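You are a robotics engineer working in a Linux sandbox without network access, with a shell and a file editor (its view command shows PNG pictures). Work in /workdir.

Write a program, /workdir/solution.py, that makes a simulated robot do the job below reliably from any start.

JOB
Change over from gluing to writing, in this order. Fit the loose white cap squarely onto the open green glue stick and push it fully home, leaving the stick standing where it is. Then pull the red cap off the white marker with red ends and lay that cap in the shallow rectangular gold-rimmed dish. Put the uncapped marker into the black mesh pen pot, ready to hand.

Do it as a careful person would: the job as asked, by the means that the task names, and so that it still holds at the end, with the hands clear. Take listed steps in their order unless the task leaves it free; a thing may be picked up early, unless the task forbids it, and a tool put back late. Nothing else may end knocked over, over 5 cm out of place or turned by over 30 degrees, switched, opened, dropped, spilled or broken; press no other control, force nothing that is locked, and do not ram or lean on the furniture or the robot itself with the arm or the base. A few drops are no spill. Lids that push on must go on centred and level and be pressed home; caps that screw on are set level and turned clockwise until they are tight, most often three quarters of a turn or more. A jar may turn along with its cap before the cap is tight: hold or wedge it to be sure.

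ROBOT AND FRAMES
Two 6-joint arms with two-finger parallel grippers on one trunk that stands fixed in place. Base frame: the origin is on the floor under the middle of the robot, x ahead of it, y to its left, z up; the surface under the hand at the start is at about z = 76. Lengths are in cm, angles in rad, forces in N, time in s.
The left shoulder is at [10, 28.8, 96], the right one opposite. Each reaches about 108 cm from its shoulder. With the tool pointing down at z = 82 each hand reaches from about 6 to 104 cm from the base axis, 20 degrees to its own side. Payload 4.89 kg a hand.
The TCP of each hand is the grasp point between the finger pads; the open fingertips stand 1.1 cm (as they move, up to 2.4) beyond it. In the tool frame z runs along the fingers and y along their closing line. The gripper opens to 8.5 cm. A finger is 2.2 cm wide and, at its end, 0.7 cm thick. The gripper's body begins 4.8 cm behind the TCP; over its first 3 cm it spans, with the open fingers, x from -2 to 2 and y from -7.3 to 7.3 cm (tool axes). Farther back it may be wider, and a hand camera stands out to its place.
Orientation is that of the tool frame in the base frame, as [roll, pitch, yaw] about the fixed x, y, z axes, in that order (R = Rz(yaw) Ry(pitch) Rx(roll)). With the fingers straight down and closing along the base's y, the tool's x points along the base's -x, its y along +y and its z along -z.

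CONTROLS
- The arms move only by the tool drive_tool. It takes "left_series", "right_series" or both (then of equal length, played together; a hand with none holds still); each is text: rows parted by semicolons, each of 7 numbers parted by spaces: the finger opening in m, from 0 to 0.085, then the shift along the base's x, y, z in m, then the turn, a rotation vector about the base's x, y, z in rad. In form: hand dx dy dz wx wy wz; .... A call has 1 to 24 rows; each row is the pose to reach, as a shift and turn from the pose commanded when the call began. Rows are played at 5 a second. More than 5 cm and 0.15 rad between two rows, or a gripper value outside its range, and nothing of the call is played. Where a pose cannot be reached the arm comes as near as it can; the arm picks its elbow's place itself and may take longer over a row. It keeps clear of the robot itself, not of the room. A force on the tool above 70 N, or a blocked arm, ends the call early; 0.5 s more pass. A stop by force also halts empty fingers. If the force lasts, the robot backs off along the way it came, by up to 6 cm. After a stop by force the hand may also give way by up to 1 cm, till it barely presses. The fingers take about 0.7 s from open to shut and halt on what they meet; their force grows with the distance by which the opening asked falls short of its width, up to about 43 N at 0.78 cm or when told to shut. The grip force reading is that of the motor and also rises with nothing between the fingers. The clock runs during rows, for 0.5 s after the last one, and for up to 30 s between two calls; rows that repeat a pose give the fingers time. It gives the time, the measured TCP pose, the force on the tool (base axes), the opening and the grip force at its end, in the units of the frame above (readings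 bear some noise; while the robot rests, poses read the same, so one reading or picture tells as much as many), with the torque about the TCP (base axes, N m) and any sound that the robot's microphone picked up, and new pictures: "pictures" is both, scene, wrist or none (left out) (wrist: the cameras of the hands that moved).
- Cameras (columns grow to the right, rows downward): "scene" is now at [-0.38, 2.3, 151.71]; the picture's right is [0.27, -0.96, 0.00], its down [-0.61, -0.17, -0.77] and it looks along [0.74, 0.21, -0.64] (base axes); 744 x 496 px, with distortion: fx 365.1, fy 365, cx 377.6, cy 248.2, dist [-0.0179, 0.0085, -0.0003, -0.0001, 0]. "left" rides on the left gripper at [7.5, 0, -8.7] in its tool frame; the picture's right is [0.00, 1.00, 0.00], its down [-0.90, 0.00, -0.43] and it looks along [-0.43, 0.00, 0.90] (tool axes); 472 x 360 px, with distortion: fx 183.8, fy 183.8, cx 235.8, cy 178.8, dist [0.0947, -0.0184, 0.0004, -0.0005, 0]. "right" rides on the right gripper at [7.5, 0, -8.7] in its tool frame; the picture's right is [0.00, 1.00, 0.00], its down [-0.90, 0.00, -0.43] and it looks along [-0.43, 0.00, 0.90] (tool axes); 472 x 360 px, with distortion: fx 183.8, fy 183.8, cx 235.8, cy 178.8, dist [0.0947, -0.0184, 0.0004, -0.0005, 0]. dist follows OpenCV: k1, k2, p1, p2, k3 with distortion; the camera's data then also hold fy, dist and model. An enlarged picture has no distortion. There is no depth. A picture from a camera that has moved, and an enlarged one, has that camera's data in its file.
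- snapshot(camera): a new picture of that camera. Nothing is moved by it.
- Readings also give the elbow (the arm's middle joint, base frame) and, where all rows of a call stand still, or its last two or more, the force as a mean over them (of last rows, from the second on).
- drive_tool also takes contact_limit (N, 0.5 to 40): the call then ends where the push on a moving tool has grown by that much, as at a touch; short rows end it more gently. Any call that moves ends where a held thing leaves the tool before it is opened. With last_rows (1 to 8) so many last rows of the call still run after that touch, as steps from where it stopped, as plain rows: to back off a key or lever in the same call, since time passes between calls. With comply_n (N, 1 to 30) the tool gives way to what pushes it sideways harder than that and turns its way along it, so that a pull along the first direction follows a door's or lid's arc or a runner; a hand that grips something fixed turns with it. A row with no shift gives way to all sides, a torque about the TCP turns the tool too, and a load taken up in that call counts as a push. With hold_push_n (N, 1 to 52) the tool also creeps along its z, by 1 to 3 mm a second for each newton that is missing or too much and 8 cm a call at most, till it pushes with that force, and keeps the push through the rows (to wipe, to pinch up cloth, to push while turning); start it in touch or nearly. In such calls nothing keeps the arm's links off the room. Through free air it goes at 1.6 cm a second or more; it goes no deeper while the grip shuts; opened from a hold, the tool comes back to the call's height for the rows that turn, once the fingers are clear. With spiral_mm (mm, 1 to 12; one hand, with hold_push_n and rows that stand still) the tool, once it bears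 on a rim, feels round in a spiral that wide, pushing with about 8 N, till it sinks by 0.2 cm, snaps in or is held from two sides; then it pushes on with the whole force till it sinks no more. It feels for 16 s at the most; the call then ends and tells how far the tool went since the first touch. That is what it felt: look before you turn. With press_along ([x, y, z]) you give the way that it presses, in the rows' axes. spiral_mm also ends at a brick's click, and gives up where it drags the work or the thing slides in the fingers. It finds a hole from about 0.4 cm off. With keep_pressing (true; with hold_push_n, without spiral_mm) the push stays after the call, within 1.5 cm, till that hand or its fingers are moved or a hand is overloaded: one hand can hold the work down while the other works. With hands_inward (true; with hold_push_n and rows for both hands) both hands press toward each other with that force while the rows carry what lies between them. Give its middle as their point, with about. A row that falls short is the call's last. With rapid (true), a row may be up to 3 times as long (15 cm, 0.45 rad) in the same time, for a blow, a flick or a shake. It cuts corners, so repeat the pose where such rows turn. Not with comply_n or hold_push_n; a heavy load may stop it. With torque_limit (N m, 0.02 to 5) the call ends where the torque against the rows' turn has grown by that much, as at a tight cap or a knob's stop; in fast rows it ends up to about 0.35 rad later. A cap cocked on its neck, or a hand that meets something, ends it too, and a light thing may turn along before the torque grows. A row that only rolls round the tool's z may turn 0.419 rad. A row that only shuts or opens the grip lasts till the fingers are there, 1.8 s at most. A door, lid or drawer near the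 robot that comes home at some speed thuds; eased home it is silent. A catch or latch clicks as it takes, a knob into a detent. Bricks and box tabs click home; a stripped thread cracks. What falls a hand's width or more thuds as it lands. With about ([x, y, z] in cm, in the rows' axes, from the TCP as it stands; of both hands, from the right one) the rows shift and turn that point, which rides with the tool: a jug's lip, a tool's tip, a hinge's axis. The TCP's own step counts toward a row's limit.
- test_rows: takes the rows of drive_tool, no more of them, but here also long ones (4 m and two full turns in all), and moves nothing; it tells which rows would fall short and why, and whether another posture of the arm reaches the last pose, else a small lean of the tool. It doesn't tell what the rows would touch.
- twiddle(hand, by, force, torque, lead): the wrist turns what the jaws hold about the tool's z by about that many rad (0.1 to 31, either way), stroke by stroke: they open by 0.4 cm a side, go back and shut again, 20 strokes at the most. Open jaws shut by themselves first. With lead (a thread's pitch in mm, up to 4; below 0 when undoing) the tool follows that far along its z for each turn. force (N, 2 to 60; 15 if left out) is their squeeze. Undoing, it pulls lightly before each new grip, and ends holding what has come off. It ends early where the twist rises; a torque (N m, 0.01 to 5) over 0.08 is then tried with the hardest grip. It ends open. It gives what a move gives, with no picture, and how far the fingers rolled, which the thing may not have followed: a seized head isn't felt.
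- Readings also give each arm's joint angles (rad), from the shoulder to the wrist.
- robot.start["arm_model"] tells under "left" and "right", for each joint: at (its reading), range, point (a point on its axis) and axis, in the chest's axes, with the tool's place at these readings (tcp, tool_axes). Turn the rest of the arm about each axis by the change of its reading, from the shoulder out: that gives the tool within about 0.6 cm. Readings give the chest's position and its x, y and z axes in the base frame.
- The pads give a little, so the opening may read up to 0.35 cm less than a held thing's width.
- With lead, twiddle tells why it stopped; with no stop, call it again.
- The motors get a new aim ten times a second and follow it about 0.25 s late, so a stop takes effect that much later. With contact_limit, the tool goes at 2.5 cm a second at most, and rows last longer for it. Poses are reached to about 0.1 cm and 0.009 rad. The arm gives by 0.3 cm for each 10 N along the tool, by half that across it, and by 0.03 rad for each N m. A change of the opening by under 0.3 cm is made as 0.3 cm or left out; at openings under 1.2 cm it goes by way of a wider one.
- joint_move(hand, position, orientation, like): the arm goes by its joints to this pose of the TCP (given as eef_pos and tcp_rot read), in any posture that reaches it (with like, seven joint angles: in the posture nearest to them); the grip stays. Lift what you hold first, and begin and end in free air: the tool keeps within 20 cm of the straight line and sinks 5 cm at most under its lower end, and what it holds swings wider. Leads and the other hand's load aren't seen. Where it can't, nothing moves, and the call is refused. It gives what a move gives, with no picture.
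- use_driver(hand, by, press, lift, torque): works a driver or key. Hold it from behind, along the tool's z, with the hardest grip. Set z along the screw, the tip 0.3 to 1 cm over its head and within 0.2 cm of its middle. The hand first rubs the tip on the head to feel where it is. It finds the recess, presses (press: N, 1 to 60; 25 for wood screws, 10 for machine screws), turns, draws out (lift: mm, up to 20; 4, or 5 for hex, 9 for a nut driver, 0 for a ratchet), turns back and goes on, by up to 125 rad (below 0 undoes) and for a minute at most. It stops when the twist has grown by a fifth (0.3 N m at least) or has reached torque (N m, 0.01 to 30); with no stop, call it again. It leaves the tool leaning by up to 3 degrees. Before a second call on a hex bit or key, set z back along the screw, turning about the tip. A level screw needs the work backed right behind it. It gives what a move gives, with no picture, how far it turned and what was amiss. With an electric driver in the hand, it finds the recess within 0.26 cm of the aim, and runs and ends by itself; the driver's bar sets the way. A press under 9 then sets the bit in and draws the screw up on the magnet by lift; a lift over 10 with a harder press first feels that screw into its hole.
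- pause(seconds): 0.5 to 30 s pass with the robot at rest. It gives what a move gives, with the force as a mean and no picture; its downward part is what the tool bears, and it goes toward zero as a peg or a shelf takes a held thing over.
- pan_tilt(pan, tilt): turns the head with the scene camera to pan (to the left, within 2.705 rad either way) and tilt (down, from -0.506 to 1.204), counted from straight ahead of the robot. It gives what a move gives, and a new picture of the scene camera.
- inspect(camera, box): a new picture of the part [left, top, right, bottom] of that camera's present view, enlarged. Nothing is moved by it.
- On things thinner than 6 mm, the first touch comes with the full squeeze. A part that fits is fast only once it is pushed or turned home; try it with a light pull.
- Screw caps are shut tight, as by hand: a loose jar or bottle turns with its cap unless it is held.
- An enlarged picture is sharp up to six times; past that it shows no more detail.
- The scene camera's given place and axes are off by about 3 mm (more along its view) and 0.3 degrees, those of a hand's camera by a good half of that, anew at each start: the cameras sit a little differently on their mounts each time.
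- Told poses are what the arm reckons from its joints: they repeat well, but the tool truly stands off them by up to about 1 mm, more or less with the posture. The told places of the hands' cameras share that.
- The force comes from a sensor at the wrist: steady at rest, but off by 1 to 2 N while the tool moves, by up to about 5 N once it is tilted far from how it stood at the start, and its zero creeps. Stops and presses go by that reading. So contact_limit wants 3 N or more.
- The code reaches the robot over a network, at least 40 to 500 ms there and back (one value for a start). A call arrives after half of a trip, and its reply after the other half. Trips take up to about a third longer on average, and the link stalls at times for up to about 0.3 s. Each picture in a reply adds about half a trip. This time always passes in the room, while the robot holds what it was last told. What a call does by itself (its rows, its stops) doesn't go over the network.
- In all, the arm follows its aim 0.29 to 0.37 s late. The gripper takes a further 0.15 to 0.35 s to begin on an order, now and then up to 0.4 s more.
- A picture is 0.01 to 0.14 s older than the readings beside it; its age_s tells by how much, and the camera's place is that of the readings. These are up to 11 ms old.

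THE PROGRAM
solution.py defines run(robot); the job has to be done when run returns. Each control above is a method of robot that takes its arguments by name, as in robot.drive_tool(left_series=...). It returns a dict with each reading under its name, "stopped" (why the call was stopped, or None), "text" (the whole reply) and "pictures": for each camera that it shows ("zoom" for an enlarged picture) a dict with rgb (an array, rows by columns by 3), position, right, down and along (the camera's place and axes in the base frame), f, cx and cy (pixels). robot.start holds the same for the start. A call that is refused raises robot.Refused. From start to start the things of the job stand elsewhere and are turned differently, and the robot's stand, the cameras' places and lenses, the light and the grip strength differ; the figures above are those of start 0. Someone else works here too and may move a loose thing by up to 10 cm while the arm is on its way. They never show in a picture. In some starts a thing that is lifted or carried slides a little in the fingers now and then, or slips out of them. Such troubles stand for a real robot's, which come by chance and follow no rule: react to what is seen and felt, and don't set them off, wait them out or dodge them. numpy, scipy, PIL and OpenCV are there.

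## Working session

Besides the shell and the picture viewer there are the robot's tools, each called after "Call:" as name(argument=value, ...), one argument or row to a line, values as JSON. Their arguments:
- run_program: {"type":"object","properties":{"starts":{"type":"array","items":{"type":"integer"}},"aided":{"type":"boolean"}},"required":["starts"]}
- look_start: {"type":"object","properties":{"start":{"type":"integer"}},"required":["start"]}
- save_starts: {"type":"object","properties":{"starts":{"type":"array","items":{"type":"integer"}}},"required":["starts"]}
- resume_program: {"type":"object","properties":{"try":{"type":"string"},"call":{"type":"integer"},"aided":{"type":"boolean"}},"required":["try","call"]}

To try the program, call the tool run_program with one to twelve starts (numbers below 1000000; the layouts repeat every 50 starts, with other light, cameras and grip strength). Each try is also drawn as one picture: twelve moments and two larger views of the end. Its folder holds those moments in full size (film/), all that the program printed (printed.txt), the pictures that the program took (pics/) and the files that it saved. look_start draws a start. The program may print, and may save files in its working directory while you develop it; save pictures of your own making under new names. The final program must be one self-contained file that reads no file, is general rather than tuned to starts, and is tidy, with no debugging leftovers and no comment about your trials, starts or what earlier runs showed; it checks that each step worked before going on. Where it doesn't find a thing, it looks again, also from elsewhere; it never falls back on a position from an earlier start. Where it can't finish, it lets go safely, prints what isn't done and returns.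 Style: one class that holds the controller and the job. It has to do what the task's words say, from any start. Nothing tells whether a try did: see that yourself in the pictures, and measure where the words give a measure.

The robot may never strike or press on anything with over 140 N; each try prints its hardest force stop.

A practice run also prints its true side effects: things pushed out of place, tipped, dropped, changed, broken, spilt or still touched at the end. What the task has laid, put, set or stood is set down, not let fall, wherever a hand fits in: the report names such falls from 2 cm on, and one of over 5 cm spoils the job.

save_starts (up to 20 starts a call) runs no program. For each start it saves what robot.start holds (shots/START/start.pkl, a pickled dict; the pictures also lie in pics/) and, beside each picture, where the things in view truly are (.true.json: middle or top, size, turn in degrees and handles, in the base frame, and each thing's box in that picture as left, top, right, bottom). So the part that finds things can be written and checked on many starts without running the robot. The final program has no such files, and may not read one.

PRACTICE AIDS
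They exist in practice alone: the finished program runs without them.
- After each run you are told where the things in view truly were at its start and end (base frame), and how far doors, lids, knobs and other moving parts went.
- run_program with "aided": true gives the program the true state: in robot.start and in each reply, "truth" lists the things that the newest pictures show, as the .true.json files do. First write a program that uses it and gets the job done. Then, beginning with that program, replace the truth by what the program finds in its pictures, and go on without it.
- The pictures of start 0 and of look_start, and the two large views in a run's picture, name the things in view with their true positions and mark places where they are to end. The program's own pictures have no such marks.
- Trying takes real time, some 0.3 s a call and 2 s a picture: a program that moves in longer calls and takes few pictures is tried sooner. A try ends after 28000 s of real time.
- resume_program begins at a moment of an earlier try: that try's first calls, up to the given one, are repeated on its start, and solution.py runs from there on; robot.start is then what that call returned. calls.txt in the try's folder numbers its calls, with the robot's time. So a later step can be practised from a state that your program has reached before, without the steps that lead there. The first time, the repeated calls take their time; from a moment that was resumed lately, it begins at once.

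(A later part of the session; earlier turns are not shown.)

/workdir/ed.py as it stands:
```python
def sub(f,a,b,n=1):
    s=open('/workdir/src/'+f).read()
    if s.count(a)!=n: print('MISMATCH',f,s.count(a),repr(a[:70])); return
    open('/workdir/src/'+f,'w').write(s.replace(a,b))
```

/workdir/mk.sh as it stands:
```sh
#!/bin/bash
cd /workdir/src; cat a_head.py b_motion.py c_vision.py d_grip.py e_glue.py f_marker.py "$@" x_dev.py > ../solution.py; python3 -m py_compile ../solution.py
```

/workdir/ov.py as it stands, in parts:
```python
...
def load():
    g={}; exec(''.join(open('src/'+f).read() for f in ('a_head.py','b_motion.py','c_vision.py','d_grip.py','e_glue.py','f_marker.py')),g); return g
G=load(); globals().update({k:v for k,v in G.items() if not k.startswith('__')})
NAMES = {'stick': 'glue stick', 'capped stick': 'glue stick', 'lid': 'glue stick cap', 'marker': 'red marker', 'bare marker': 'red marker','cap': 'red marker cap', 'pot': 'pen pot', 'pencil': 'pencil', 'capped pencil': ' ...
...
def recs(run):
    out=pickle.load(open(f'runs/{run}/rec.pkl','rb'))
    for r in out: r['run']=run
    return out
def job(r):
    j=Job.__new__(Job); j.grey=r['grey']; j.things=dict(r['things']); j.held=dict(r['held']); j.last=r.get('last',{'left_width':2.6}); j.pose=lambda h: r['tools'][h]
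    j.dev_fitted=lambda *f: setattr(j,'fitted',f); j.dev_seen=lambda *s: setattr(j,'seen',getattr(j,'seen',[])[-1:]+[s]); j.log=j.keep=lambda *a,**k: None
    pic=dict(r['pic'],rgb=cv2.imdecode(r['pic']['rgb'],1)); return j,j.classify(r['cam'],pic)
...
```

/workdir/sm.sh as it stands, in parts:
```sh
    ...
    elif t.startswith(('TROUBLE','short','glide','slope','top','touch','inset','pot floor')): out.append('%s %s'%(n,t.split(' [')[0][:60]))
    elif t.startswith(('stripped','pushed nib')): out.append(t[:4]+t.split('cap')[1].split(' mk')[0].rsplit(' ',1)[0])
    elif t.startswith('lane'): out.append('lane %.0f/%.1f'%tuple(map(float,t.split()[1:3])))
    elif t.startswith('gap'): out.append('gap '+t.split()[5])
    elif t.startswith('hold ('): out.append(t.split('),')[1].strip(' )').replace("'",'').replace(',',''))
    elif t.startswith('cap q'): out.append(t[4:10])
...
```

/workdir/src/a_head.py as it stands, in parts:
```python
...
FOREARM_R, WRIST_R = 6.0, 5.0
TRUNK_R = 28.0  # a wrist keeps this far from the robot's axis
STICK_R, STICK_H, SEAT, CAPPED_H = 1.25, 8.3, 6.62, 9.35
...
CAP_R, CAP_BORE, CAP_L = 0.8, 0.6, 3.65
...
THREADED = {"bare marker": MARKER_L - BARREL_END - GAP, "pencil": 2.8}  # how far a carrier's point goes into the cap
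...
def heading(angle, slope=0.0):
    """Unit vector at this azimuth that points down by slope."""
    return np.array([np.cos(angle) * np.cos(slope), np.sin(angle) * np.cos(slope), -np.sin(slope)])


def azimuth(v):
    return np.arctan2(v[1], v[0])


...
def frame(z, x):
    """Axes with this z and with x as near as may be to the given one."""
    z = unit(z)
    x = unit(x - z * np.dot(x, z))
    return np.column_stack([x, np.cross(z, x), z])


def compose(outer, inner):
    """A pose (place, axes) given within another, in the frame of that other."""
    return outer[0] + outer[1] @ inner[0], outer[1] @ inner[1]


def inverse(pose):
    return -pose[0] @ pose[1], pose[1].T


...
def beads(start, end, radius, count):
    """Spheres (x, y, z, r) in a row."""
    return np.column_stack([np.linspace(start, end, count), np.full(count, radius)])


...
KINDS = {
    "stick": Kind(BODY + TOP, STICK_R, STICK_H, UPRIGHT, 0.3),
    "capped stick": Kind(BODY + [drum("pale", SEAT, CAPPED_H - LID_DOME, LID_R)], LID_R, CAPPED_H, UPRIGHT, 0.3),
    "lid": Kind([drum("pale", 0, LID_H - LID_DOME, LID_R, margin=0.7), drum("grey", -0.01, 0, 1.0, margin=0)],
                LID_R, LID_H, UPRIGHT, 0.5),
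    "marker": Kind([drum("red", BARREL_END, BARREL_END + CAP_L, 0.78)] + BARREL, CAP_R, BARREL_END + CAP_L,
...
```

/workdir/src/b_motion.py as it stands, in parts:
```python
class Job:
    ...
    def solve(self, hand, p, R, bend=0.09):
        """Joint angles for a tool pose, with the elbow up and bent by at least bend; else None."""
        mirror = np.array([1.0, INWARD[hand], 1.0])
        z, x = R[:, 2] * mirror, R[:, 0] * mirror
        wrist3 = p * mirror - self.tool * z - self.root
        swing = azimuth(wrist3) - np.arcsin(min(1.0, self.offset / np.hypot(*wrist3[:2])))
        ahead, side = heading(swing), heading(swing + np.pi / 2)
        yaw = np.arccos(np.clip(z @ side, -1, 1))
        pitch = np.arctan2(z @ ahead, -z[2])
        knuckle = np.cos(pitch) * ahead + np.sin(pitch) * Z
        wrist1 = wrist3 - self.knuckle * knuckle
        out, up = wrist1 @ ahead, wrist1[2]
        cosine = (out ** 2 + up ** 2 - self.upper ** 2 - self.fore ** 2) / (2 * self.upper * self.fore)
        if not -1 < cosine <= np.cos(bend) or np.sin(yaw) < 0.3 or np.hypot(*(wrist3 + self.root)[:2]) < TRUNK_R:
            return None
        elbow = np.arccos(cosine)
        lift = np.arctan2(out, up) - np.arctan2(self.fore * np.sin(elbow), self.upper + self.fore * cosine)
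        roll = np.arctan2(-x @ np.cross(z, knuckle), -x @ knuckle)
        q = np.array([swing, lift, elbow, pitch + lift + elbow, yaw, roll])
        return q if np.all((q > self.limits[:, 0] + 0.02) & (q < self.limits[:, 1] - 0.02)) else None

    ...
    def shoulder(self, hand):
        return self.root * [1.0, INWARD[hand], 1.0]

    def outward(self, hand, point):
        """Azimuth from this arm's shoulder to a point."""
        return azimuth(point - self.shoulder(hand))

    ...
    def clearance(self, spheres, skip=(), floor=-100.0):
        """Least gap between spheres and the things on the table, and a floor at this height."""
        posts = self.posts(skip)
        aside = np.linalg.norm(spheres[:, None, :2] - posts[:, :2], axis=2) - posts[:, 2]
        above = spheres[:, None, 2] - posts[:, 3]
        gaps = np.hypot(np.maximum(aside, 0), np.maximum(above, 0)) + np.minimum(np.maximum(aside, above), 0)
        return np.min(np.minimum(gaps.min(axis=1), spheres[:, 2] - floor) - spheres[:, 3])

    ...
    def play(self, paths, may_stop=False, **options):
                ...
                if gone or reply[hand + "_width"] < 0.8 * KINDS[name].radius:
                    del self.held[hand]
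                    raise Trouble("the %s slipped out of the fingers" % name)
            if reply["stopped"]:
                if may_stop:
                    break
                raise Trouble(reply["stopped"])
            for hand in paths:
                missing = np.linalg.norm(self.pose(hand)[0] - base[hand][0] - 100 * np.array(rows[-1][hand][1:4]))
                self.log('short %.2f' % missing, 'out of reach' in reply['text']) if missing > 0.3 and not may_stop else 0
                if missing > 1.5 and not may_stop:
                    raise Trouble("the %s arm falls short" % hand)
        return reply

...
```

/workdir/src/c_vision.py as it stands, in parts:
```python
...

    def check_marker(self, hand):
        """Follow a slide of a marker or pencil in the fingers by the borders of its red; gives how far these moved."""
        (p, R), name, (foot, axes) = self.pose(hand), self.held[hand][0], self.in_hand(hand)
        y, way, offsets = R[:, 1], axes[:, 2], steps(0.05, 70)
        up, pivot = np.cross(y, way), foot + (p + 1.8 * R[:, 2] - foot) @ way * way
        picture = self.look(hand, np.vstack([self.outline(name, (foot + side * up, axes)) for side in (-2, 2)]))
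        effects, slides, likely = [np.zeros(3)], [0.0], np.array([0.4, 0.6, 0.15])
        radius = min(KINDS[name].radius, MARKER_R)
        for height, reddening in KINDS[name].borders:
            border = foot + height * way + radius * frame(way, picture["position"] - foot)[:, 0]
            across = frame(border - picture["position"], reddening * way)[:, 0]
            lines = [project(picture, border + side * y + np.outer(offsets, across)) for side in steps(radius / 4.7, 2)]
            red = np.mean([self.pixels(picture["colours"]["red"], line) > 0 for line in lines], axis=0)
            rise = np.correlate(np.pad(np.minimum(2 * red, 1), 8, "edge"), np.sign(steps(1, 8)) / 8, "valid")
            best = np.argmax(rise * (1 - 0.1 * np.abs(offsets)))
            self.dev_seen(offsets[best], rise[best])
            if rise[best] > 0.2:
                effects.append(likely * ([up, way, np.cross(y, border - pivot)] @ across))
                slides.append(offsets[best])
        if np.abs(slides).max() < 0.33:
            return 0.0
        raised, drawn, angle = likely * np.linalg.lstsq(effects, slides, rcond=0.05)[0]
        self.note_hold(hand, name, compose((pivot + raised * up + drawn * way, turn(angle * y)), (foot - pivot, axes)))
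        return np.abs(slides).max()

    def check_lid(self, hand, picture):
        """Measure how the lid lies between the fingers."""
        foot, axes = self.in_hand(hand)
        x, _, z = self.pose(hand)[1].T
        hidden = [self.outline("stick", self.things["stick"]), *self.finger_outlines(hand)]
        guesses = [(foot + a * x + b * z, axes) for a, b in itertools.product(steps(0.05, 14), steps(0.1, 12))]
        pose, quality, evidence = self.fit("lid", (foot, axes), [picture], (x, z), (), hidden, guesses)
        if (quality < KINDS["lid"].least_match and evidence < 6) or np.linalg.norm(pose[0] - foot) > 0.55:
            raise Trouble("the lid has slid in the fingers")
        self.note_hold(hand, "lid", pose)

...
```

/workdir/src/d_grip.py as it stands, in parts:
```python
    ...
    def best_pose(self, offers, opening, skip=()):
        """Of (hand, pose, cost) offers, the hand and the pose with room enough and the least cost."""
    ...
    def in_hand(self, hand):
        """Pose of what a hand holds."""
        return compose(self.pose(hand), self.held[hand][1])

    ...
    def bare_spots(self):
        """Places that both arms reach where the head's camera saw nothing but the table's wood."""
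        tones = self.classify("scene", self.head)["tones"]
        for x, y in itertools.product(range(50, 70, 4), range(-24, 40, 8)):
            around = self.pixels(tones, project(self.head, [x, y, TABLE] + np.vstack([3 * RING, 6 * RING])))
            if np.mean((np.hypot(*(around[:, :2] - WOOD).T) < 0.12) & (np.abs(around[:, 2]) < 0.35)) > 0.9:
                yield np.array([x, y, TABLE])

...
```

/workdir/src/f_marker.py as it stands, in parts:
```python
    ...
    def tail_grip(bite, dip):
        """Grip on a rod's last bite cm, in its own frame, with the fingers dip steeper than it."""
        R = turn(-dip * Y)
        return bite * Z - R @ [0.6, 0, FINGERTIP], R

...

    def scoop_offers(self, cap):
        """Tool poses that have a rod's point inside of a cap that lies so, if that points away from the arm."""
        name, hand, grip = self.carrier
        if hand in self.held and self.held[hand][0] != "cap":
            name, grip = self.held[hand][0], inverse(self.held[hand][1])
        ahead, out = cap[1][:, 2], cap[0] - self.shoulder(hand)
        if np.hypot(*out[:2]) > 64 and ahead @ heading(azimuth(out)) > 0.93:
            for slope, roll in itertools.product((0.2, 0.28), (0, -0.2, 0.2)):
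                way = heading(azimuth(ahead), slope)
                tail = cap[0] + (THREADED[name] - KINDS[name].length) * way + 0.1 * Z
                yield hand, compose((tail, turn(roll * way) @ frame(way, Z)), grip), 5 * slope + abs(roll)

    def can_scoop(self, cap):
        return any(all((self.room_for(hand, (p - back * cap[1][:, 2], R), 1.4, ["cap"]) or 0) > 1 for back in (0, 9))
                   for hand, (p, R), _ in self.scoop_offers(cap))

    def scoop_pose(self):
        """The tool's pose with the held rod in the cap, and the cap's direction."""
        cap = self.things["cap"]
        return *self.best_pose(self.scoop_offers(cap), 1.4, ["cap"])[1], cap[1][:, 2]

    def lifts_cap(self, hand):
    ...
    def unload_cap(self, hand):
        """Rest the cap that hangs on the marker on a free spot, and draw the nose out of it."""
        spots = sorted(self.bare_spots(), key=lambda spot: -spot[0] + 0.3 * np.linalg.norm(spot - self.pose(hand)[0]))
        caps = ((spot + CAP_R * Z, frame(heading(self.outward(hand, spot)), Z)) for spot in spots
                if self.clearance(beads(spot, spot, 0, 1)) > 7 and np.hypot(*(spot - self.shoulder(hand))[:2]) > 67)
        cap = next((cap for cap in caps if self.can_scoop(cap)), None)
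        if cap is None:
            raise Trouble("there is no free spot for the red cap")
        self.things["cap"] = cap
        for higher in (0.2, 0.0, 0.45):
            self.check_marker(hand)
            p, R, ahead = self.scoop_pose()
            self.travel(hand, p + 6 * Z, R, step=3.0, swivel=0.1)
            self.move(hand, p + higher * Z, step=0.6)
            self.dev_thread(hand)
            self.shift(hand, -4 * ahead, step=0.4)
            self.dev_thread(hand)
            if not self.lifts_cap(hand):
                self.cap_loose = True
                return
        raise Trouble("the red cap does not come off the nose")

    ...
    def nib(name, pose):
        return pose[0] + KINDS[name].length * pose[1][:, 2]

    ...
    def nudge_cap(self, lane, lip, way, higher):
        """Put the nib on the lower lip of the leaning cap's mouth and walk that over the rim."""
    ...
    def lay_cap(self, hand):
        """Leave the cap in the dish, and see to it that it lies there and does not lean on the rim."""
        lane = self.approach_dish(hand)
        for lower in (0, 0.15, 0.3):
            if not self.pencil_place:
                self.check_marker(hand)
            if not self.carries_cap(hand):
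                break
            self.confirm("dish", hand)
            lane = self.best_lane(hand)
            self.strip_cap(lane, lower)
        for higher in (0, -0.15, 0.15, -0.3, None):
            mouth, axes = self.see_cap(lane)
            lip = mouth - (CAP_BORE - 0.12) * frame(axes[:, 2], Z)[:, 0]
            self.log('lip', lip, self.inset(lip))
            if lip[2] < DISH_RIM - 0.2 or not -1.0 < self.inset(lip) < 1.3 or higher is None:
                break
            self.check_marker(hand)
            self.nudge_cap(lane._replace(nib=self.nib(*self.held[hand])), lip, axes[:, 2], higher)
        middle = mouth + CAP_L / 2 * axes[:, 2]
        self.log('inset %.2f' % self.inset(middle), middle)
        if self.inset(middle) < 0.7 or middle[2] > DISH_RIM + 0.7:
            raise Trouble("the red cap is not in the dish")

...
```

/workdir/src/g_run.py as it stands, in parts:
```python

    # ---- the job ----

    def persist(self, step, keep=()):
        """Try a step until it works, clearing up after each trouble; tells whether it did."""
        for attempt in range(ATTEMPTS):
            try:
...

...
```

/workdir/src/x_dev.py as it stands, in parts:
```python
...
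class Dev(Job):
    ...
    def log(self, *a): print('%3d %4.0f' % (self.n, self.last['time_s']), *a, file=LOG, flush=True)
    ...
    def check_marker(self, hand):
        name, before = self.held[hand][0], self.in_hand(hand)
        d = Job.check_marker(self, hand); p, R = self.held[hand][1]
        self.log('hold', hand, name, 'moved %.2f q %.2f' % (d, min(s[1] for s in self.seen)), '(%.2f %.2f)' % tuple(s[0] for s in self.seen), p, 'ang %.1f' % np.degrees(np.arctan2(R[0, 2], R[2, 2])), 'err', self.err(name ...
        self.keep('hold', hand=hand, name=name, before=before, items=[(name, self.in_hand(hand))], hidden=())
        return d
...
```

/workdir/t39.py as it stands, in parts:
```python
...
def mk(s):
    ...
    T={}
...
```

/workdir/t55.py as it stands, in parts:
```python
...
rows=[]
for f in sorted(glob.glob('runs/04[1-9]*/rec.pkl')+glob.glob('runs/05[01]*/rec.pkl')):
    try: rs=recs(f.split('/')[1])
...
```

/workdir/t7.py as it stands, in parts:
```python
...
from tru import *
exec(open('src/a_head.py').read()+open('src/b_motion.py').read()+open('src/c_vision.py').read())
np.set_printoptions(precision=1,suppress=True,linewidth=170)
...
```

```bash
cd /workdir && cat > t56.py <<'P'
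from ov import *
import glob
src=open('src/c_vision.py').read()
import textwrap,re
m=src[src.index('    def check_marker'):src.index('    def check_lid')].replace('< 0.33','< 0.0').replace('check_marker','check0')
exec(textwrap.dedent(m),G); Job.check0=G['check0']
rows=[]
for f in sorted(glob.glob('runs/04[1-9]*/rec.pkl')+glob.glob('runs/05[014]*/rec.pkl')):
    for r in recs(f.split('/')[1]):
        if r['tag']!='hold' or r['name'] not in THREADED: continue
        hand=r['hand']; p,R=r['tools'][hand]
        t=r['T'].get(NAMES[r['name']])
        if p[0]<95 or p[2]>88 or t is None: continue
        j,pic=job(r); j.look=lambda *a: pic
        def e():
            pose=j.in_hand(hand); L=KINDS[r['name']].length/2
            tilt=np.radians(t['tilt']); zt=t['centre'][2]+L*np.cos(tilt)
            if r['name']=='pencil': return np.nan,(pose[0]+L*pose[1][:,2]-t['centre'])[2]
            return j.nib(r['name'],pose)[2]-zt,(pose[0]+L*pose[1][:,2]-t['centre'])[2]
        a=e(); j.held[hand]=r['name'],compose(inverse((p,R)),r['before']); j.check0(hand); b=e()
        rows.append((a[0],b[0],a[1],b[1])); 
        if r['name']!='pencil': print(f[5:17],r['n'],'%.2f %.2f | %.2f %.2f'%rows[-1],[round(s[0],2) for s in j.seen])
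a=np.array(rows); print(np.nanmean(a,0),np.nanstd(a,0))
P
python3 t56.py | tail -60
```

```text
041_start15/ 87 -0.03 0.06 | 0.05 0.10 [np.float64(-0.05), np.float64(0.1)]
041_start16/ 87 -0.03 -0.03 | -0.02 -0.02 [np.float64(0.0), np.float64(0.0)]
041_start17/ 86 -0.11 -0.11 | -0.05 -0.05 [np.float64(0.05), np.float64(-0.4)]
041_start17/ 93 -0.12 -0.12 | -0.13 -0.13 [np.float64(0.0), np.float64(0.0)]
041_start18/ 89 -0.02 0.11 | 0.02 0.09 [np.float64(-0.15), np.float64(0.2)]
041_start19/ 87 -0.03 0.05 | -0.00 0.04 [np.float64(0.0), np.float64(0.05)]
041_start19/ 94 -0.01 0.07 | 0.02 0.06 [np.float64(0.0), np.float64(0.05)]
041_start20/ 85 0.02 -0.06 | 0.05 0.01 [np.float64(-0.25), np.float64(0.15)]
041_start20/ 92 0.38 -0.04 | 0.22 0.00 [np.float64(-0.2), np.float64(-0.1)]
041_start21/ 86 0.07 0.01 | 0.11 0.06 [np.float64(0.15), np.float64(-0.15)]
041_start22/ 84 0.07 0.05 | 0.08 0.09 [np.float64(-0.3), np.float64(0.2)]
041_start22/ 91 0.08 0.06 | 0.11 0.13 [np.float64(-0.3), np.float64(0.2)]
041_start22/ 100 -0.01 -0.01 | 0.06 0.06 [np.float64(-0.35), np.float64(0.25)]
041_start22/ 109 -0.36 0.01 | -0.09 0.10 [np.float64(0.05), np.float64(0.2)]
041_start22/ 118 -0.25 0.14 | -0.01 0.20 [np.float64(0.0), np.float64(0.25)]
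041_start23/ 84 -0.22 -0.30 | -0.11 -0.15 [np.float64(0.0), np.float64(-0.05)]
041_start24/ 85 -0.12 -0.25 | -0.03 -0.10 [np.float64(0.15), np.float64(-0.2)]
041_start25/ 112 0.06 0.06 | 0.07 0.07 [np.float64(0.0), np.float64(0.0)]
041_start25/ 119 0.05 -0.03 | 0.08 0.04 [np.float64(0.0), np.float64(-0.05)]
041_start27/ 89 -0.10 -0.09 | -0.07 -0.06 [np.float64(-0.05), np.float64(0.05)]
042_start24/ 84 -0.11 -0.16 | -0.10 -0.13 [np.float64(0.15), np.float64(-0.15)]
042_start28/ 85 -0.06 -0.30 | -0.08 -0.20 [np.float64(0.2), np.float64(-0.3)]
042_start28/ 93 0.02 -0.15 | 0.02 -0.07 [np.float64(0.25), np.float64(-0.3)]
042_start29/ 89 -0.07 -0.01 | -0.04 -0.01 [np.float64(-0.15), np.float64(0.15)]
042_start30/ 86 -0.12 -0.22 | -0.01 -0.07 [np.float64(0.05), np.float64(-0.1)]
042_start30/ 94 -0.20 -0.28 | -0.09 -0.13 [np.float64(0.0), np.float64(-0.05)]
042_start31/ 117 0.06 0.04 | 0.08 0.07 [np.float64(0.05), np.float64(-0.05)]
042_start32/ 113 0.05 0.09 | 0.06 0.09 [np.float64(-0.1), np.float64(0.1)]
042_start33/ 94 -0.01 -0.09 | -0.00 -0.04 [np.float64(-0.25), np.float64(0.15)]
042_start33/ 102 -0.01 -0.09 | 0.01 -0.03 [np.float64(-0.25), np.float64(0.15)]
042_start34/ 89 -0.01 -0.11 | 0.01 -0.04 [np.float64(0.05), np.float64(-0.1)]
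042_start34/ 97 -0.01 -0.05 | 0.01 -0.02 [np.float64(0.1), np.float64(-0.1)]
042_start35/ 87 -0.06 0.02 | 0.01 0.04 [np.float64(0.0), np.float64(0.05)]
042_start36/ 87 -0.02 -0.00 | -0.02 -0.01 [np.float64(-0.05), np.float64(0.05)]
042_start37/ 85 0.03 -0.04 | 0.06 0.02 [np.float64(0.0), np.float64(-0.05)]
042_start38/ 89 -0.10 -0.11 | 0.00 -0.01 [np.float64(0.05), np.float64(-0.05)]
054_start50/ 84 -0.33 -0.33 | -0.14 -0.14 [np.float64(0.1), np.float64(-0.45)]
054_start51/ 83 0.01 -0.01 | 0.01 -0.00 [np.float64(0.05), np.float64(-0.05)]
054_start51/ 91 0.02 -0.00 | 0.04 0.02 [np.float64(0.05), np.float64(-0.05)]
054_start53/ 81 -0.08 -0.13 | -0.08 -0.11 [np.float64(0.15), np.float64(-0.15)]
054_start54/ 84 -0.06 -0.05 | -0.05 -0.04 [np.float64(-0.05), np.float64(0.05)]
054_start55/ 81 -0.08 -0.08 | -0.04 -0.04 [np.float64(0.2), np.float64(-0.15)]
054_start60/ 83 -0.05 -0.17 | -0.02 -0.09 [np.float64(0.1), np.float64(-0.15)]
054_start60/ 91 0.05 -0.07 | 0.09 0.02 [np.float64(0.1), np.float64(-0.15)]
054_start77/ 83 0.13 -0.02 | 0.15 0.08 [np.float64(0.0), np.float64(-0.1)]
054_start83/ 85 0.33 -0.02 | 0.17 -0.02 [np.float64(-0.15), np.float64(-0.1)]
054_start83/ 93 0.38 -0.05 | 0.18 -0.04 [np.float64(-0.15), np.float64(-0.15)]
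054_start83/ 103 0.41 0.06 | 0.24 0.06 [np.float64(-0.15), np.float64(-0.1)]
054_start83/ 113 0.04 0.04 | -0.03 -0.03 [np.float64(-0.1), np.float64(-0.75)]
054_start83/ 123 0.45 -0.06 | 0.19 -0.07 [np.float64(-0.05), np.float64(-0.3)]
054_start87/ 83 -0.04 -0.04 | -0.03 -0.03 [np.float64(0.0), np.float64(0.0)]
054_start89/ 88 -0.03 0.02 | -0.02 0.01 [np.float64(-0.1), np.float64(0.1)]
054_start89/ 96 0.02 0.06 | 0.05 0.08 [np.float64(-0.1), np.float64(0.1)]
[-0.   -0.05  0.01 -0.01] [0.16 0.11 0.09 0.08]
```

```bash
cd /workdir && python3 - <<'P'
from ed import sub
sub('a_head.py','TRUNK_R = 28.0  # a wrist keeps this far from the robot\'s axis','TRUNK_R, FOLDED = 28.0, 2.62  # a wrist nearer to the robot\'s axis, or an elbow bent more, may meet the robot itself')
sub('b_motion.py','''        if not -1 < cosine <= np.cos(bend) or np.sin(yaw) < 0.3 or np.hypot(*(wrist3 + self.root)[:2]) < TRUNK_R:
''','''        cramped = np.sin(yaw) < 0.3 or np.hypot(*(wrist3 + self.root)[:2]) < TRUNK_R
        if cramped or not np.cos(FOLDED) < cosine <= np.cos(bend):
''')
sub('b_motion.py','''                missing = np.linalg.norm(self.pose(hand)[0] - base[hand][0] - 100 * np.array(rows[-1][hand][1:4]))
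                self.log('short %.2f' % missing, 'out of reach' in reply['text']) if missing > 0.3 and not may_stop else 0
                if missing > 1.5 and not may_stop:
''','''                missing = np.linalg.norm(self.pose(hand)[0] - base[hand][0] - 100 * np.array(rows[-1][hand][1:4]))
                self.log('short %.2f' % missing) if 'out of reach' in reply['text'] else 0
                if missing > 1.0 and hand + " hand out of reach" in reply["text"]:
''')
sub('c_vision.py','def check_marker(self, hand):','def check_marker(self, hand, slack=0.33):')
sub('c_vision.py','if np.abs(slides).max() < 0.33:','if np.abs(slides).max() <= slack:')
sub('x_dev.py','''    def check_marker(self, hand):
''','''    def check_marker(self, hand, **k):
''')
sub('x_dev.py','Job.check_marker(self, hand)','Job.check_marker(self, hand, **k)')
sub('f_marker.py','''            self.check_marker(hand)
            self.nudge_cap(''','''            self.check_marker(hand, slack=0.0)
            self.nudge_cap(''')
sub('f_marker.py','for higher in (0, -0.15, 0.15, -0.3, None):','for higher in (0, -0.1, 0.15, -0.2, None):')
sub('f_marker.py','''    def scoop_offers(self, cap):
        """Tool poses that have a rod's point inside of a cap that lies so, if that points away from the arm."""
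        name, hand, grip = self.carrier
        if hand in self.held and self.held[hand][0] != "cap":
            name, grip = self.held[hand][0], inverse(self.held[hand][1])
        ahead, out = cap[1][:, 2], cap[0] - self.shoulder(hand)
        if np.hypot(*out[:2]) > 64 and ahead @ heading(azimuth(out)) > 0.93:
''','''    def scoop_offers(self, cap, name, hand, grip):
        """Tool poses that have a rod's point inside of a cap that lies so, if that points away from the arm."""
        ahead = cap[1][:, 2]
        if ahead @ heading(self.outward(hand, cap[0])) > 0.93:
''')
sub('f_marker.py','''self.scoop_offers(cap))

    def scoop_pose(self):
        """The tool's pose with the held rod in the cap, and the cap's direction."""
        cap = self.things["cap"]
        return *self.best_pose(self.scoop_offers(cap), 1.4, ["cap"])[1], cap[1][:, 2]
''','''self.scoop_offers(cap, *self.carrier))

    def scoop_pose(self, hand):
        """The tool's pose with the held rod in the cap, and the cap's direction."""
        cap, (name, hold) = self.things["cap"], self.held[hand]
        _, (p, R) = self.best_pose(self.scoop_offers(cap, name, hand, inverse(hold)), 1.4, ["cap"])
        return p, R, cap[1][:, 2]
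''')
sub('f_marker.py','self.scoop_pose()','self.scoop_pose(hand)',4)
sub('f_marker.py',' > 7 and np.hypot(*(spot - self.shoulder(hand))[:2]) > 67)',' > 7)')
P
./mk.sh g_run.py; cat > t57.py <<'P'
from ov import *
from t39 import mk
for run,s in (('054_start111',11),('054_start176',26),('050_start61',11),('050_start26',26)):
    r=[r for r in recs(run) if r['tag']=='thread'][0]
    j,T=mk(s); j.things={k:v for k,v in r['things'].items() if k!='cap'}; hand=r['cam']
    j.carrier=('pencil',hand,j.tail_grip(1.2,0.45)); j.held={}
    print(run,hand,[(int(p[0]),int(p[1]),'%s'%('+' if j.can_scoop((p+CAP_R*Z,frame(heading(j.outward(hand,p)),Z))) else '')) for p in j.bare_spots() if j.clearance(beads(p,p,0,1))>7])
P
python3 t57.py
```

```text
054_start111 right [(58, -24, ''), (58, -16, ''), (58, -8, ''), (58, 0, ''), (58, 8, ''), (58, 16, '+'), (58, 24, '+'), (58, 32, '+'), (62, -24, ''), (62, -16, ''), (62, -8, ''), (62, 0, ''), (62, 8, '+'), (62, 16, '+'), (62, 24, '+'), (62, 32, '+'), (66, -24, ''), (66, -16, ''), (66, -8, ''), (66, 0, '+'), (66, 16, '+'), (66, 24, '+'), (66, 32, '+')]
054_start176 left [(58, -8, ''), (58, 0, ''), (58, 8, ''), (58, 16, ''), (58, 24, ''), (58, 32, ''), (62, -8, '+'), (62, 0, ''), (62, 24, ''), (62, 32, ''), (66, -16, '+'), (66, -8, '+'), (66, 0, '+'), (66, 24, ''), (66, 32, '')]
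050_start61 right [(58, -24, ''), (58, -16, ''), (58, -8, ''), (58, 0, ''), (58, 8, ''), (58, 16, '+'), (58, 24, '+'), (58, 32, '+'), (62, -24, ''), (62, -16, ''), (62, -8, ''), (62, 0, ''), (62, 8, '+'), (62, 16, '+'), (62, 24, '+'), (62, 32, '+'), (66, -24, ''), (66, -16, ''), (66, -8, ''), (66, 0, '+'), (66, 16, '+'), (66, 24, '+'), (66, 32, '+')]
050_start26 left [(58, -8, ''), (58, 0, ''), (58, 8, ''), (58, 16, ''), (58, 24, ''), (58, 32, ''), (62, -8, '+'), (62, 0, ''), (62, 24, ''), (62, 32, ''), (66, -16, '+'), (66, -8, '+'), (66, 0, '+'), (66, 24, ''), (66, 32, '')]
```

```bash
cd /workdir && python3 - <<'P'
from ed import sub
sub('d_grip.py','itertools.product(range(50, 70, 4), range(-24, 40, 8))','itertools.product(range(50, 76, 4), range(-24, 40, 6))')
P
python3 t57.py | cut -c1-10; sed -i "s/ if j.clearance(beads(p,p,0,1))>7\])/ if j.clearance(beads(p,p,0,1))>7 and p[0]>60])/" t57.py; python3 t57.py | sed -n 2p; sed -i "s/out.append('lane %.0f\/%.1f'%tuple(map(float,t.split()\[1:3\])))/out.append('lane %.0f\/%.1f'%tuple(map(float,t.split()[1:3])))/" sm.sh; sed -i "s/elif t.startswith(('stripped','pushed nib'))/elif t.startswith(('stripped nib','pushed nib'))/; s/elif t.startswith('gap'): out.append('gap '+t.split()\[5\])/elif t.startswith('gap'): out.append('gap '+t.split()[5])/" sm.sh; sed -n 16p sm.sh; grep -n "^ *[0-9]* *[0-9]* cap q\|^ *[0-9]* *[0-9]* hold (" runs/054_start176/log.txt | head -3; ./mk.sh g_run.py
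```

```text
054_start1
054_start1
050_start6
050_start2
054_start176 left [(62, -12, '+'), (62, -6, '+'), (62, 0, ''), (62, 18, ''), (62, 24, ''), (62, 30, ''), (62, 36, ''), (66, -12, '+'), (66, -6, '+'), (66, 0, '+'), (66, 18, ''), (66, 24, ''), (66, 30, ''), (66, 36, ''), (70, -18, '+'), (70, -12, '+'), (70, -6, '+'), (70, 0, '+'), (70, 24, ''), (70, 36, ''), (74, -18, '+'), (74, -12, '+')]
    elif t.startswith(('stripped nib','pushed nib')): out.append(t[:4]+t.split('cap')[1].split(' mk')[0].rsplit(' ',1)[0])
25: 45   83 hold (-inf, 'right', 1.8, 0.55)
26: 45   83 hold (np.float64(2.698665905219376), 'left', 1.2, 0.35)
45: 84  158 hold (-inf, 'right', 1.8, 0.55)
```

```bash
cd /workdir && python3 - <<'P'
s=open('sm.sh').read()
s=s.replace("""out.append(t.split('),')[1].strip(' )')""","""out.append(t.split(',',1)[1].strip(' )')""")
open('sm.sh','w').write(s)
P
./sm.sh 054_start176 | cut -c1-900
```

```text
== 054_start176: 21 hold lid m0.31 q0.8 e0.3; 25 touch -0.12; 28 short 1.11 False; right 1.8 0.55; left 1.2 0.35; 64 TROUBLE the marker slipped out of the fingers; right 1.8 0.55; left 1.2 0.35; gap 1.07; 167 hold pencil m2.65 q1.0 e2.5; 169 hold pencil m1.70 q1.0 e0.8; 174 TROUBLE the fingers did not get the pencil; lane 11/2.6; stri; q 0.88; push; q 0.80; push; q 0.82; 260 hold pencil m1.55 q1.0 e0.1; push; q 0.84; 269 inset 2.96; 272 TROUBLE the pencil slipped out of the fingers; 284 pencil scene q -0.71 s 19 REJ e0.0; 285 pencil scene q -0.71 s 22 REJ e0.0; 286 pencil scene q -0.71 s 23 REJ e0.0; 287 pencil scene q -0.70 s -0 REJ e0.0; 301 hold pencil m0.00 q0.0 e0.1; in pot 0.0000; 328 TROUBLE the fingers did not get the bare marker; in pot 0.0000; 376 pot floor -0.23; in pot 0.0255
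```

Call:
run_program(
  starts=[83,111,72,62,63,69,133,226],
  aided=true,
)

```text
start 83: the program ran to its end; ended at 346 s after 153 calls; force stops 0; side effects: none; picture: runs/056_start83/film.png
truly, at the start (base frame, cm): glue stick middle [61.0, 5.9, 80.1], turned -73.0 degrees; red marker middle [70.1, 4.1, 76.8], turned 0.0 degrees; gold-rimmed dish middle [125.8, -4.3, 77.1], turned -90.0 degrees; pen pot middle [69.3, -32.1, 80.9], turned -5.0 degrees; glue stick cap middle [72.0, 22.0, 77.3], turned -90.0 degrees; red marker cap middle [70.2, 9.4, 76.8], turned 0.0 degrees
truly, at the end (base frame, cm): glue stick middle [61.1, 5.9, 80.1], turned -73.0 degrees; red marker middle [69.5, -32.0, 81.5], turned 23.0 degrees; gold-rimmed dish middle [125.8, -4.3, 77.1], turned -90.0 degrees; pen pot middle [69.3, -32.1, 80.9], turned -5.0 degrees
truly, parts that move: swing-out ruler turns from 0 (shut) to 90 (open) degrees: 0 at the start, 0 to 0 on the way, 0 at the end; trimmer rail turns from 0 (shut) to 100 (open) degrees: -0 at the start, -0 to -0 on the way, -0 at the end; tape runner cover turns from 0 (shut) to 105 (open) degrees: -0 at the start, -0 to -0 on the way, -0 at the end; width stop slides from 0 (shut) to 90 (open) mm: 0 at the start, 0 to 0.1 on the way, 0.1 at the end
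Trouble: the marker slipped out of the fingers
Done.

start 111: the program ran to its end; ended at 679 s after 323 calls; force stops 0; side effects: none; picture: runs/056_start111/film.png
truly, at the start (base frame, cm): glue stick middle [74.7, 22.6, 80.1], turned 98.0 degrees; red marker middle [70.1, 9.1, 76.8], turned 0.0 degrees; gold-rimmed dish middle [130.4, -4.9, 77.1], turned -88.0 degrees; pen pot middle [82.4, -26.3, 80.9], turned 125.0 degrees; glue stick cap middle [72.0, 27.0, 77.3], turned -90.0 degrees; red marker cap middle [70.2, 14.4, 76.8], turned 0.0 degrees
truly, at the end (base frame, cm): glue stick middle [74.8, 22.6, 80.1], turned 97.0 degrees; red marker middle [80.0, -27.5, 82.2], turned -173.0 degrees; gold-rimmed dish middle [130.4, -4.9, 77.1], turned -88.0 degrees; pen pot middle [81.5, -27.6, 80.9], turned 124.0 degrees
truly, parts that move: swing-out ruler turns from 0 (shut) to 90 (open) degrees: 0 at the start, 0 to 0 on the way, 0 at the end; trimmer rail turns from 0 (shut) to 100 (open) degrees: -0 at the start, -0 to -0 on the way, -0 at the end; width stop slides from 0 (shut) to 90 (open) mm: 0 at the start, 0 to 0 on the way, 0 at the end; blue ink pad lid turns from 0 (shut) to 150 (open) degrees: -0 at the start, -0 to -0 on the way, -0 at the end
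Trouble: the fingers did not get the pencil
Done.

start 72: the program ran to its end; ended at 230 s after 119 calls; force stops 0; side effects: none; picture: runs/056_start72/film.png
truly, at the start (base frame, cm): glue stick middle [61.6, 29.6, 80.1], turned -38.0 degrees; red marker middle [70.1, 9.1, 76.8], turned 0.0 degrees; gold-rimmed dish middle [125.8, 0.7, 77.1], turned -90.0 degrees; pen pot middle [64.3, -12.7, 80.9], turned 67.0 degrees; red marker cap middle [70.2, 14.4, 76.8], turned 0.0 degrees; glue stick cap middle [72.0, 27.0, 77.3], turned -90.0 degrees
truly, at the end (base frame, cm): glue stick middle [61.8, 29.6, 80.1], turned -38.0 degrees; red marker middle [62.9, -12.3, 82.1], turned 152.0 degrees; gold-rimmed dish middle [125.8, 0.7, 77.1], turned -90.0 degrees; pen pot middle [64.3, -12.7, 80.9], turned 67.0 degrees
truly, parts that move: swing-out ruler turns from 0 (shut) to 90 (open) degrees: 0 at the start, 0 to 0 on the way, 0 at the end; trimmer rail turns from 0 (shut) to 100 (open) degrees: -0 at the start, -0 to -0 on the way, -0 at the end; width stop slides from 0 (shut) to 90 (open) mm: 0 at the start, 0 to 0 on the way, 0 at the end
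Done.

start 62: the program ran to its end; ended at 261 s after 125 calls; force stops 0; side effects: none; picture: runs/056_start62/film.png
truly, at the start (base frame, cm): glue stick middle [70.7, 29.7, 80.1], turned -164.0 degrees; red marker middle [70.1, 4.1, 76.8], turned 0.0 degrees; gold-rimmed dish middle [125.8, -4.3, 77.1], turned -90.0 degrees; pen pot middle [76.3, -32.1, 80.9], turned 16.0 degrees; glue stick cap middle [72.0, 22.0, 77.3], turned -90.0 degrees
truly, at the end (base frame, cm): glue stick middle [70.8, 29.7, 80.1], turned -164.0 degrees; red marker middle [75.9, -33.6, 82.1], turned -153.0 degrees; gold-rimmed dish middle [125.8, -4.3, 77.1], turned -90.0 degrees; pen pot middle [76.3, -32.1, 80.9], turned 16.0 degrees
truly, parts that move: swing-out ruler turns from 0 (shut) to 90 (open) degrees: 0 at the start, 0 to 0 on the way, 0 at the end; trimmer rail turns from 0 (shut) to 100 (open) degrees: -0 at the start, -0 to -0 on the way, -0 at the end; tape runner cover turns from 0 (shut) to 105 (open) degrees: -0 at the start, -0 to -0 on the way, -0 at the end; width stop slides from 0 (shut) to 90 (open) mm: 0 at the start, 0 to 0 on the way, 0 at the end
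Done.

start 63: the program ran to its end; ended at 251 s after 115 calls; force stops 0; side effects: none; picture: runs/056_start63/film.png
truly, at the start (base frame, cm): glue stick middle [70.1, 33.1, 80.1], turned -44.0 degrees; red marker middle [70.1, 4.1, 76.8], turned 0.0 degrees; gold-rimmed dish middle [125.8, -4.3, 77.1], turned -90.0 degrees; pen pot middle [72.2, -34.6, 80.9], turned 90.0 degrees; glue stick cap middle [72.0, 22.0, 77.3], turned -90.0 degrees
truly, at the end (base frame, cm): glue stick middle [70.2, 33.1, 80.1], turned -44.0 degrees; red marker middle [71.4, -36.1, 82.2], turned -150.0 degrees; gold-rimmed dish middle [125.8, -4.3, 77.1], turned -90.0 degrees; pen pot middle [72.2, -34.6, 80.9], turned 90.0 degrees
truly, parts that move: swing-out ruler turns from 0 (shut) to 90 (open) degrees: 0 at the start, 0 to 0 on the way, 0 at the end; trimmer rail turns from 0 (shut) to 100 (open) degrees: -0 at the start, -0 to -0 on the way, -0 at the end; tape runner cover turns from 0 (shut) to 105 (open) degrees: -0 at the start, -0 to -0 on the way, -0 at the end; width stop slides from 0 (shut) to 90 (open) mm: 0 at the start, 0 to 0 on the way, 0 at the end
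Done.

start 69: the program ran to its end; ended at 222 s after 166 calls; force stops 0; side effects: none; picture: runs/056_start69/film.png
truly, at the start (base frame, cm): glue stick middle [59.9, 12.8, 80.1], turned -42.0 degrees; red marker middle [70.1, 9.1, 76.8], turned 0.0 degrees; gold-rimmed dish middle [125.8, 0.7, 77.1], turned -90.0 degrees; pen pot middle [75.6, -39.8, 80.9], turned 80.0 degrees; glue stick cap middle [72.0, 27.0, 77.3], turned -90.0 degrees; red marker cap middle [70.2, 14.4, 76.8], turned 0.0 degrees
truly, at the end (base frame, cm): glue stick middle [59.9, 12.8, 80.1], turned -42.0 degrees; red marker middle [70.1, 9.1, 76.8], turned 0.0 degrees; gold-rimmed dish middle [125.8, 0.7, 77.1], turned -90.0 degrees; pen pot middle [75.6, -39.8, 80.9], turned 80.0 degrees
truly, parts that move: swing-out ruler turns from 0 (shut) to 90 (open) degrees: 0 at the start, 0 to 0 on the way, 0 at the end; trimmer rail turns from 0 (shut) to 100 (open) degrees: -0 at the start, -0 to -0 on the way, -0 at the end
Trouble: the lid is no longer where it was
Trouble: the lid is no longer where it was
Trouble: the lid is no longer where it was
Trouble: the lid is no longer where it was
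Trouble: the lid is no longer where it was
Trouble: the lid is no longer where it was
Trouble: the lid is no longer where it was
Trouble: the lid is no longer where it was
Trouble: the lid is no longer where it was
Trouble: the lid is no longer where it was
Not done: push the white cap home on the glue stick; lay the marker's red cap in the dish; put the uncapped marker into the pen pot

start 133: the program ran to its end; ended at 262 s after 130 calls; force stops 0; side effects: none; picture: runs/056_start133/film.png
truly, at the start (base frame, cm): glue stick middle [61.0, 5.9, 80.1], turned -73.0 degrees; red marker middle [70.1, 4.1, 76.8], turned 0.0 degrees; gold-rimmed dish middle [125.8, -4.3, 77.1], turned -90.0 degrees; pen pot middle [69.3, -32.1, 80.9], turned -5.0 degrees
truly, at the end (base frame, cm): glue stick middle [61.0, 5.9, 80.1], turned -75.0 degrees; red marker middle [69.1, -33.6, 82.1], turned -153.0 degrees; gold-rimmed dish middle [125.8, -4.3, 77.1], turned -90.0 degrees; pen pot middle [69.3, -32.1, 80.9], turned -5.0 degrees
truly, parts that move: swing-out ruler turns from 0 (shut) to 90 (open) degrees: 0 at the start, 0 to 0 on the way, 0 at the end; trimmer rail turns from 0 (shut) to 100 (open) degrees: -0 at the start, -0 to -0 on the way, -0 at the end; tape runner cover turns from 0 (shut) to 105 (open) degrees: -0 at the start, -0 to -0 on the way, -0 at the end; width stop slides from 0 (shut) to 90 (open) mm: 0 at the start, 0 to 0 on the way, 0 at the end
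Done.

start 226: the program ran to its end; ended at 1218 s after 665 calls; force stops 0; side effects: none; picture: runs/056_start226/film.png
truly, at the start (base frame, cm): glue stick middle [66.0, 9.7, 80.1], turned -79.0 degrees; red marker middle [70.1, 9.1, 76.8], turned 0.0 degrees; gold-rimmed dish middle [130.2, 1.9, 77.1], turned 91.0 degrees; pen pot middle [58.8, -25.2, 80.9], turned 169.0 degrees; glue stick cap middle [72.0, 27.0, 77.3], turned -90.0 degrees; red marker cap middle [70.2, 14.4, 76.8], turned 0.0 degrees
truly, at the end (base frame, cm): glue stick middle [66.0, 9.7, 80.1], turned -79.0 degrees; red marker middle [55.3, -1.3, 76.7], turned -152.0 degrees; gold-rimmed dish middle [130.2, 1.9, 77.1], turned 91.0 degrees; pen pot middle [58.8, -25.2, 80.9], turned 169.0 degrees
truly, parts that move: swing-out ruler turns from 0 (shut) to 90 (open) degrees: 0 at the start, 0 to 0 on the way, 0 at the end; trimmer rail turns from 0 (shut) to 100 (open) degrees: -0 at the start, -0 to -0 on the way, -0 at the end; tape runner cover turns from 0 (shut) to 105 (open) degrees: -0 at the start, -0 to -0 on the way, -0 at the end; width stop slides from 0 (shut) to 90 (open) mm: 0 at the start, 0 to 0 on the way, 0 at the end; blue ink pad lid turns from 0 (shut) to 150 (open) degrees: -0 at the start, -0 to -0 on the way, -0 at the end; red ink pad lid turns from 0 (shut) to 150 (open) degrees: -0 at the start, -0 to -0 on the way, -0 at the end
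Trouble: the lid has slid in the fingers
Trouble: there is no room for a hand
Trouble: there is no room for a hand
Trouble: the marker slipped out of the fingers
Trouble: the marker slipped out of the fingers
Trouble: the pencil slipped out of the fingers
Trouble: there is no room for a hand
Trouble: the left arm falls short
Trouble: the pencil slipped out of the fingers
Trouble: the pencil slipped out of the fingers
Trouble: the pencil slipped out of the fingers
Trouble: the pencil slipped out of the fingers
Trouble: the pencil does not stay in one place
Not done: lay the marker's red cap in the dish; put the uncapped marker into the pen pot
```

```bash
cd /workdir && head -32 runs/056_start69/log.txt | cut -c1-170; ./sm.sh 056 | cut -c1-900; n=$(grep -m1 "measure lid \(left\|right\)" runs/056_start69/log.txt | awk '{print $1}'); python3 ov.py 1m 1300 056_start69:$n
```

```text
  5    9 measure stick scene q 0.91 s 108 z [0. 0. 1.]  [ 0.54 -0.05  0.05] tilt 0
  7    9 measure marker scene q 0.86 s 147 z [0.04 1.   0.  ]  [ 0.64 -0.14 -0.05] tilt 89
  9    9 measure pot scene q 0.67 s 80 z [0. 0. 1.]  [ 0.58 -0.52  0.  ] tilt 0
 11    9 measure lid scene q 0.97 s 32 z [0. 0. 1.]  notruth
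 13   17 measure lid left q -0.51 s 22 z [ 0.  0. -1.] REJECT [-0.07  0.01  0.05] tilt 0
 15   17 measure lid left q -0.16 s -6 z [-1.    0.02  0.  ] REJECT [-2.82 13.57  0.  ] tilt 0
 16   17 measure lid left q 0.00 s 0 z [0. 0. 1.] REJECT [15.16 -6.34  0.05] tilt 0
 17   17 measure lid left q 0.00 s 0 z [0. 0. 1.] REJECT [ 15.66 -10.34   0.05] tilt 0
 18   17 measure lid left q 0.00 s 0 z [0. 0. 1.] REJECT [11.96 -7.14  0.05] tilt 0
 18   17 TROUBLE the lid is no longer where it was
 24   32 measure stick scene q 0.91 s 107 z [0. 0. 1.]  [ 0.54 -0.04  0.05] tilt 0
 25   32 measure marker scene q 0.86 s 147 z [0.04 1.   0.  ]  [ 0.62 -0.15 -0.05] tilt 89
 26   32 measure pot scene q 0.67 s 80 z [0. 0. 1.]  [ 0.58 -0.51  0.  ] tilt 0
 27   32 measure lid scene q 0.97 s 32 z [0. 0. 1.]  notruth
 29   39 measure lid left q -1.35 s 4 z [-0.43  0.9   0.  ] REJECT [-0.12  0.06  0.  ] tilt 0
 31   39 measure lid left q -0.06 s -6 z [-1. -0.  0.] REJECT [-2.82 13.86  0.  ] tilt 0
 32   39 measure lid left q 0.00 s 0 z [0. 0. 1.] REJECT [ 16.75 -10.35   0.05] tilt 0
 33   39 measure lid left q 0.00 s 0 z [0. 0. 1.] REJECT [15.15 -6.35  0.05] tilt 0
 34   39 measure lid left q 0.00 s 0 z [0. 0. 1.] REJECT [11.45 -4.75  0.05] tilt 0
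 34   39 TROUBLE the lid is no longer where it was
 40   53 measure stick scene q 0.91 s 106 z [0. 0. 1.]  [ 0.54 -0.04  0.05] tilt 0
 41   53 measure marker scene q 0.85 s 147 z [0.04 1.   0.  ]  [ 0.62 -0.14 -0.05] tilt 89
 42   53 measure pot scene q 0.67 s 80 z [0. 0. 1.]  [ 0.59 -0.51  0.  ] tilt 0
 43   53 measure lid scene q 0.97 s 32 z [0. 0. 1.]  notruth
 45   60 measure lid left q -0.59 s 21 z [ 0.  0. -1.] REJECT [-0.08  0.01  0.05] tilt 0
 47   60 measure lid left q -0.12 s -6 z [-1.    0.01  0.  ] REJECT [-2.85 13.7   0.  ] tilt 0
 48   60 measure lid left q 0.00 s 0 z [0. 0. 1.] REJECT [ 16.75 -11.14   0.05] tilt 0
 49   60 measure lid left q 0.00 s 0 z [0. 0. 1.] REJECT [15.15 -6.34  0.05] tilt 0
 50   60 measure lid left q 0.00 s 0 z [0. 0. 1.] REJECT [11.95 -7.14  0.05] tilt 0
 50   60 TROUBLE the lid is no longer where it was
 56   74 measure stick scene q 0.91 s 107 z [0. 0. 1.]  [ 0.54 -0.04  0.05] tilt 0
 57   74 measure marker scene q 0.86 s 147 z [0.04 1.   0.  ]  [ 0.62 -0.14 -0.05] tilt 89
== 056_start111: 22 touch 0.05; right 1.8 0.55; right 1.2 0.45; gap 1.07; 132 hold pencil m2.75 q1.0 e0.4; 134 hold pencil m0.70 q0.0 e0.4; 139 TROUBLE the fingers did not get the pencil; lane 15/2.0; stri; q 0.76; 204 hold pencil m0.40 q1.0 e0.3; push (2.4 2.5 78.10) 113; q 0.81; push (2.2 2.4 78.30) 124; q 0.83; push (2.1 2.1 78.10) 115; q 0.84; 235 glide room 0.6; push (2.4 2.1 78.20) 118; q 0.86; 243 inset 1.62; in pot 0.0000; 312 pot floor -0.52; in pot 0.0265
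== 056_start133: 23 touch -0.10; right 0.6 0.45; gap 1.14; lane 16/1.8; stri (1.6 2.2 78.30) 120; q 0.88; push (2.5 2.3 77.90) 106; q 0.87; push (3.6 2.6 77.40) 90; q 0.82; 110 inset 2.51; 112 hold bare m0.90 q1.0 e0.1; 119 pot floor -0.26; in pot 0.0270
== 056_start226: 19 hold lid m0.85 q-0.1 e1.8; 19 TROUBLE the lid has slid in the fingers; 32 lid scene q 0.00 s 0 REJ e0.0; 34 lid scene q 0.06 s -10 REJ e0.0; 43 TROUBLE there is no room for a hand; 61 TROUBLE there is no room for a hand; 95 touch 0.13; right 1.8 0.55; left 1.2 0.35; 134 TROUBLE the marker slipped out of the fingers; right 1.8 0.55; left 1.2 0.35; 175 TROUBLE the marker slipped out of the fingers; right 1.8 0.55; left 1.2 0.35; 219 hold marker m0.45 q0.9 e0.1; gap 1.07; 267 TROUBLE the pencil slipped out of the fingers; 293 hold pencil m1.20 q0.8 e1.2; 299 hold pencil m2.55 q1.0 e0.4; 303 TROUBLE there is no room for a hand; 306 slope 10.823051341118996 24.98691713494061; 341 hold pencil m0.70 q1.0 e0.1; 361 hold pencil m0.35 q1.0 e0.1; 368 short 1.97; 368 TROUBLE the left arm falls short; 374 TROUBLE the pencil slipped out of the fingers; 388 pencil scene q -0.64 s 24
== 056_start62: 22 touch 0.14; 32 dish scene q 0.53 s -8 REJ e20.5; 33 dish scene q 0.48 s 14 REJ e14.2; right 0.6 0.55; gap 1.00; lane 13/1.7; stri; q 0.88; push (2.4 2.1 78.10) 112; q 0.87; push (2.8 2.1 77.40) 90; q 0.83; 108 inset 2.08; 114 pot floor -0.20; in pot 0.0266
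== 056_start63: 23 touch 0.14; right 0.6 0.45; gap 1.14; lane 17/1.6; stri (1.7 2.3 78.20) 119; q 0.87; push (3.3 2.6 77.70) 99; q 0.87; 98 inset 2.24; 104 pot floor -0.21; in pot 0.0263
== 056_start69: 13 lid left q -0.51 s 22 REJ e0.1; 15 lid left q -0.16 s -6 REJ e13.6; 16 lid left q 0.00 s 0 REJ e15.2; 17 lid left q 0.00 s 0 REJ e15.7; 18 TROUBLE the lid is no longer where it was; 34 TROUBLE the lid is no longer where it was; 50 TROUBLE the lid is no longer where it was; 66 TROUBLE the lid is no longer where it was; 82 TROUBLE the lid is no longer where it was; 98 TROUBLE the lid is no longer where it was; 114 TROUBLE the lid is no longer where it was; 130 TROUBLE the lid is no longer where it was; 146 TROUBLE the lid is no longer where it was; 162 TROUBLE the lid is no longer where it was
== 056_start72: 23 touch 0.10; left 0.6 0.35; gap 1.14; lane 16/1.2; stri (1.5 2.3 78.30) 123; q 0.79; push (2.6 2.2 77.40) 90; q 0.89; 101 inset 2.09; 107 pot floor -0.43; in pot 0.0262
== 056_start83: 23 touch 1.33; 28 touch 1.57; 33 touch 0.04; 53 dish left q 0.73 s 159 e0.6; right 0.6 0.45; 62 TROUBLE the marker slipped out of the fingers; 81 dish left q 0.73 s 159 e0.6; right 0.6 0.45; gap 1.07; 113 dish right q 0.63 s 133 e0.5; lane 16/1.4; stri; q 0.84; push (3.3 2.7 77.60) 97; q 0.82; 136 inset 2.92; 142 pot floor -0.41; in pot 0.0273
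056_start69 13 lid [-0.07  0.01  0.05]
```

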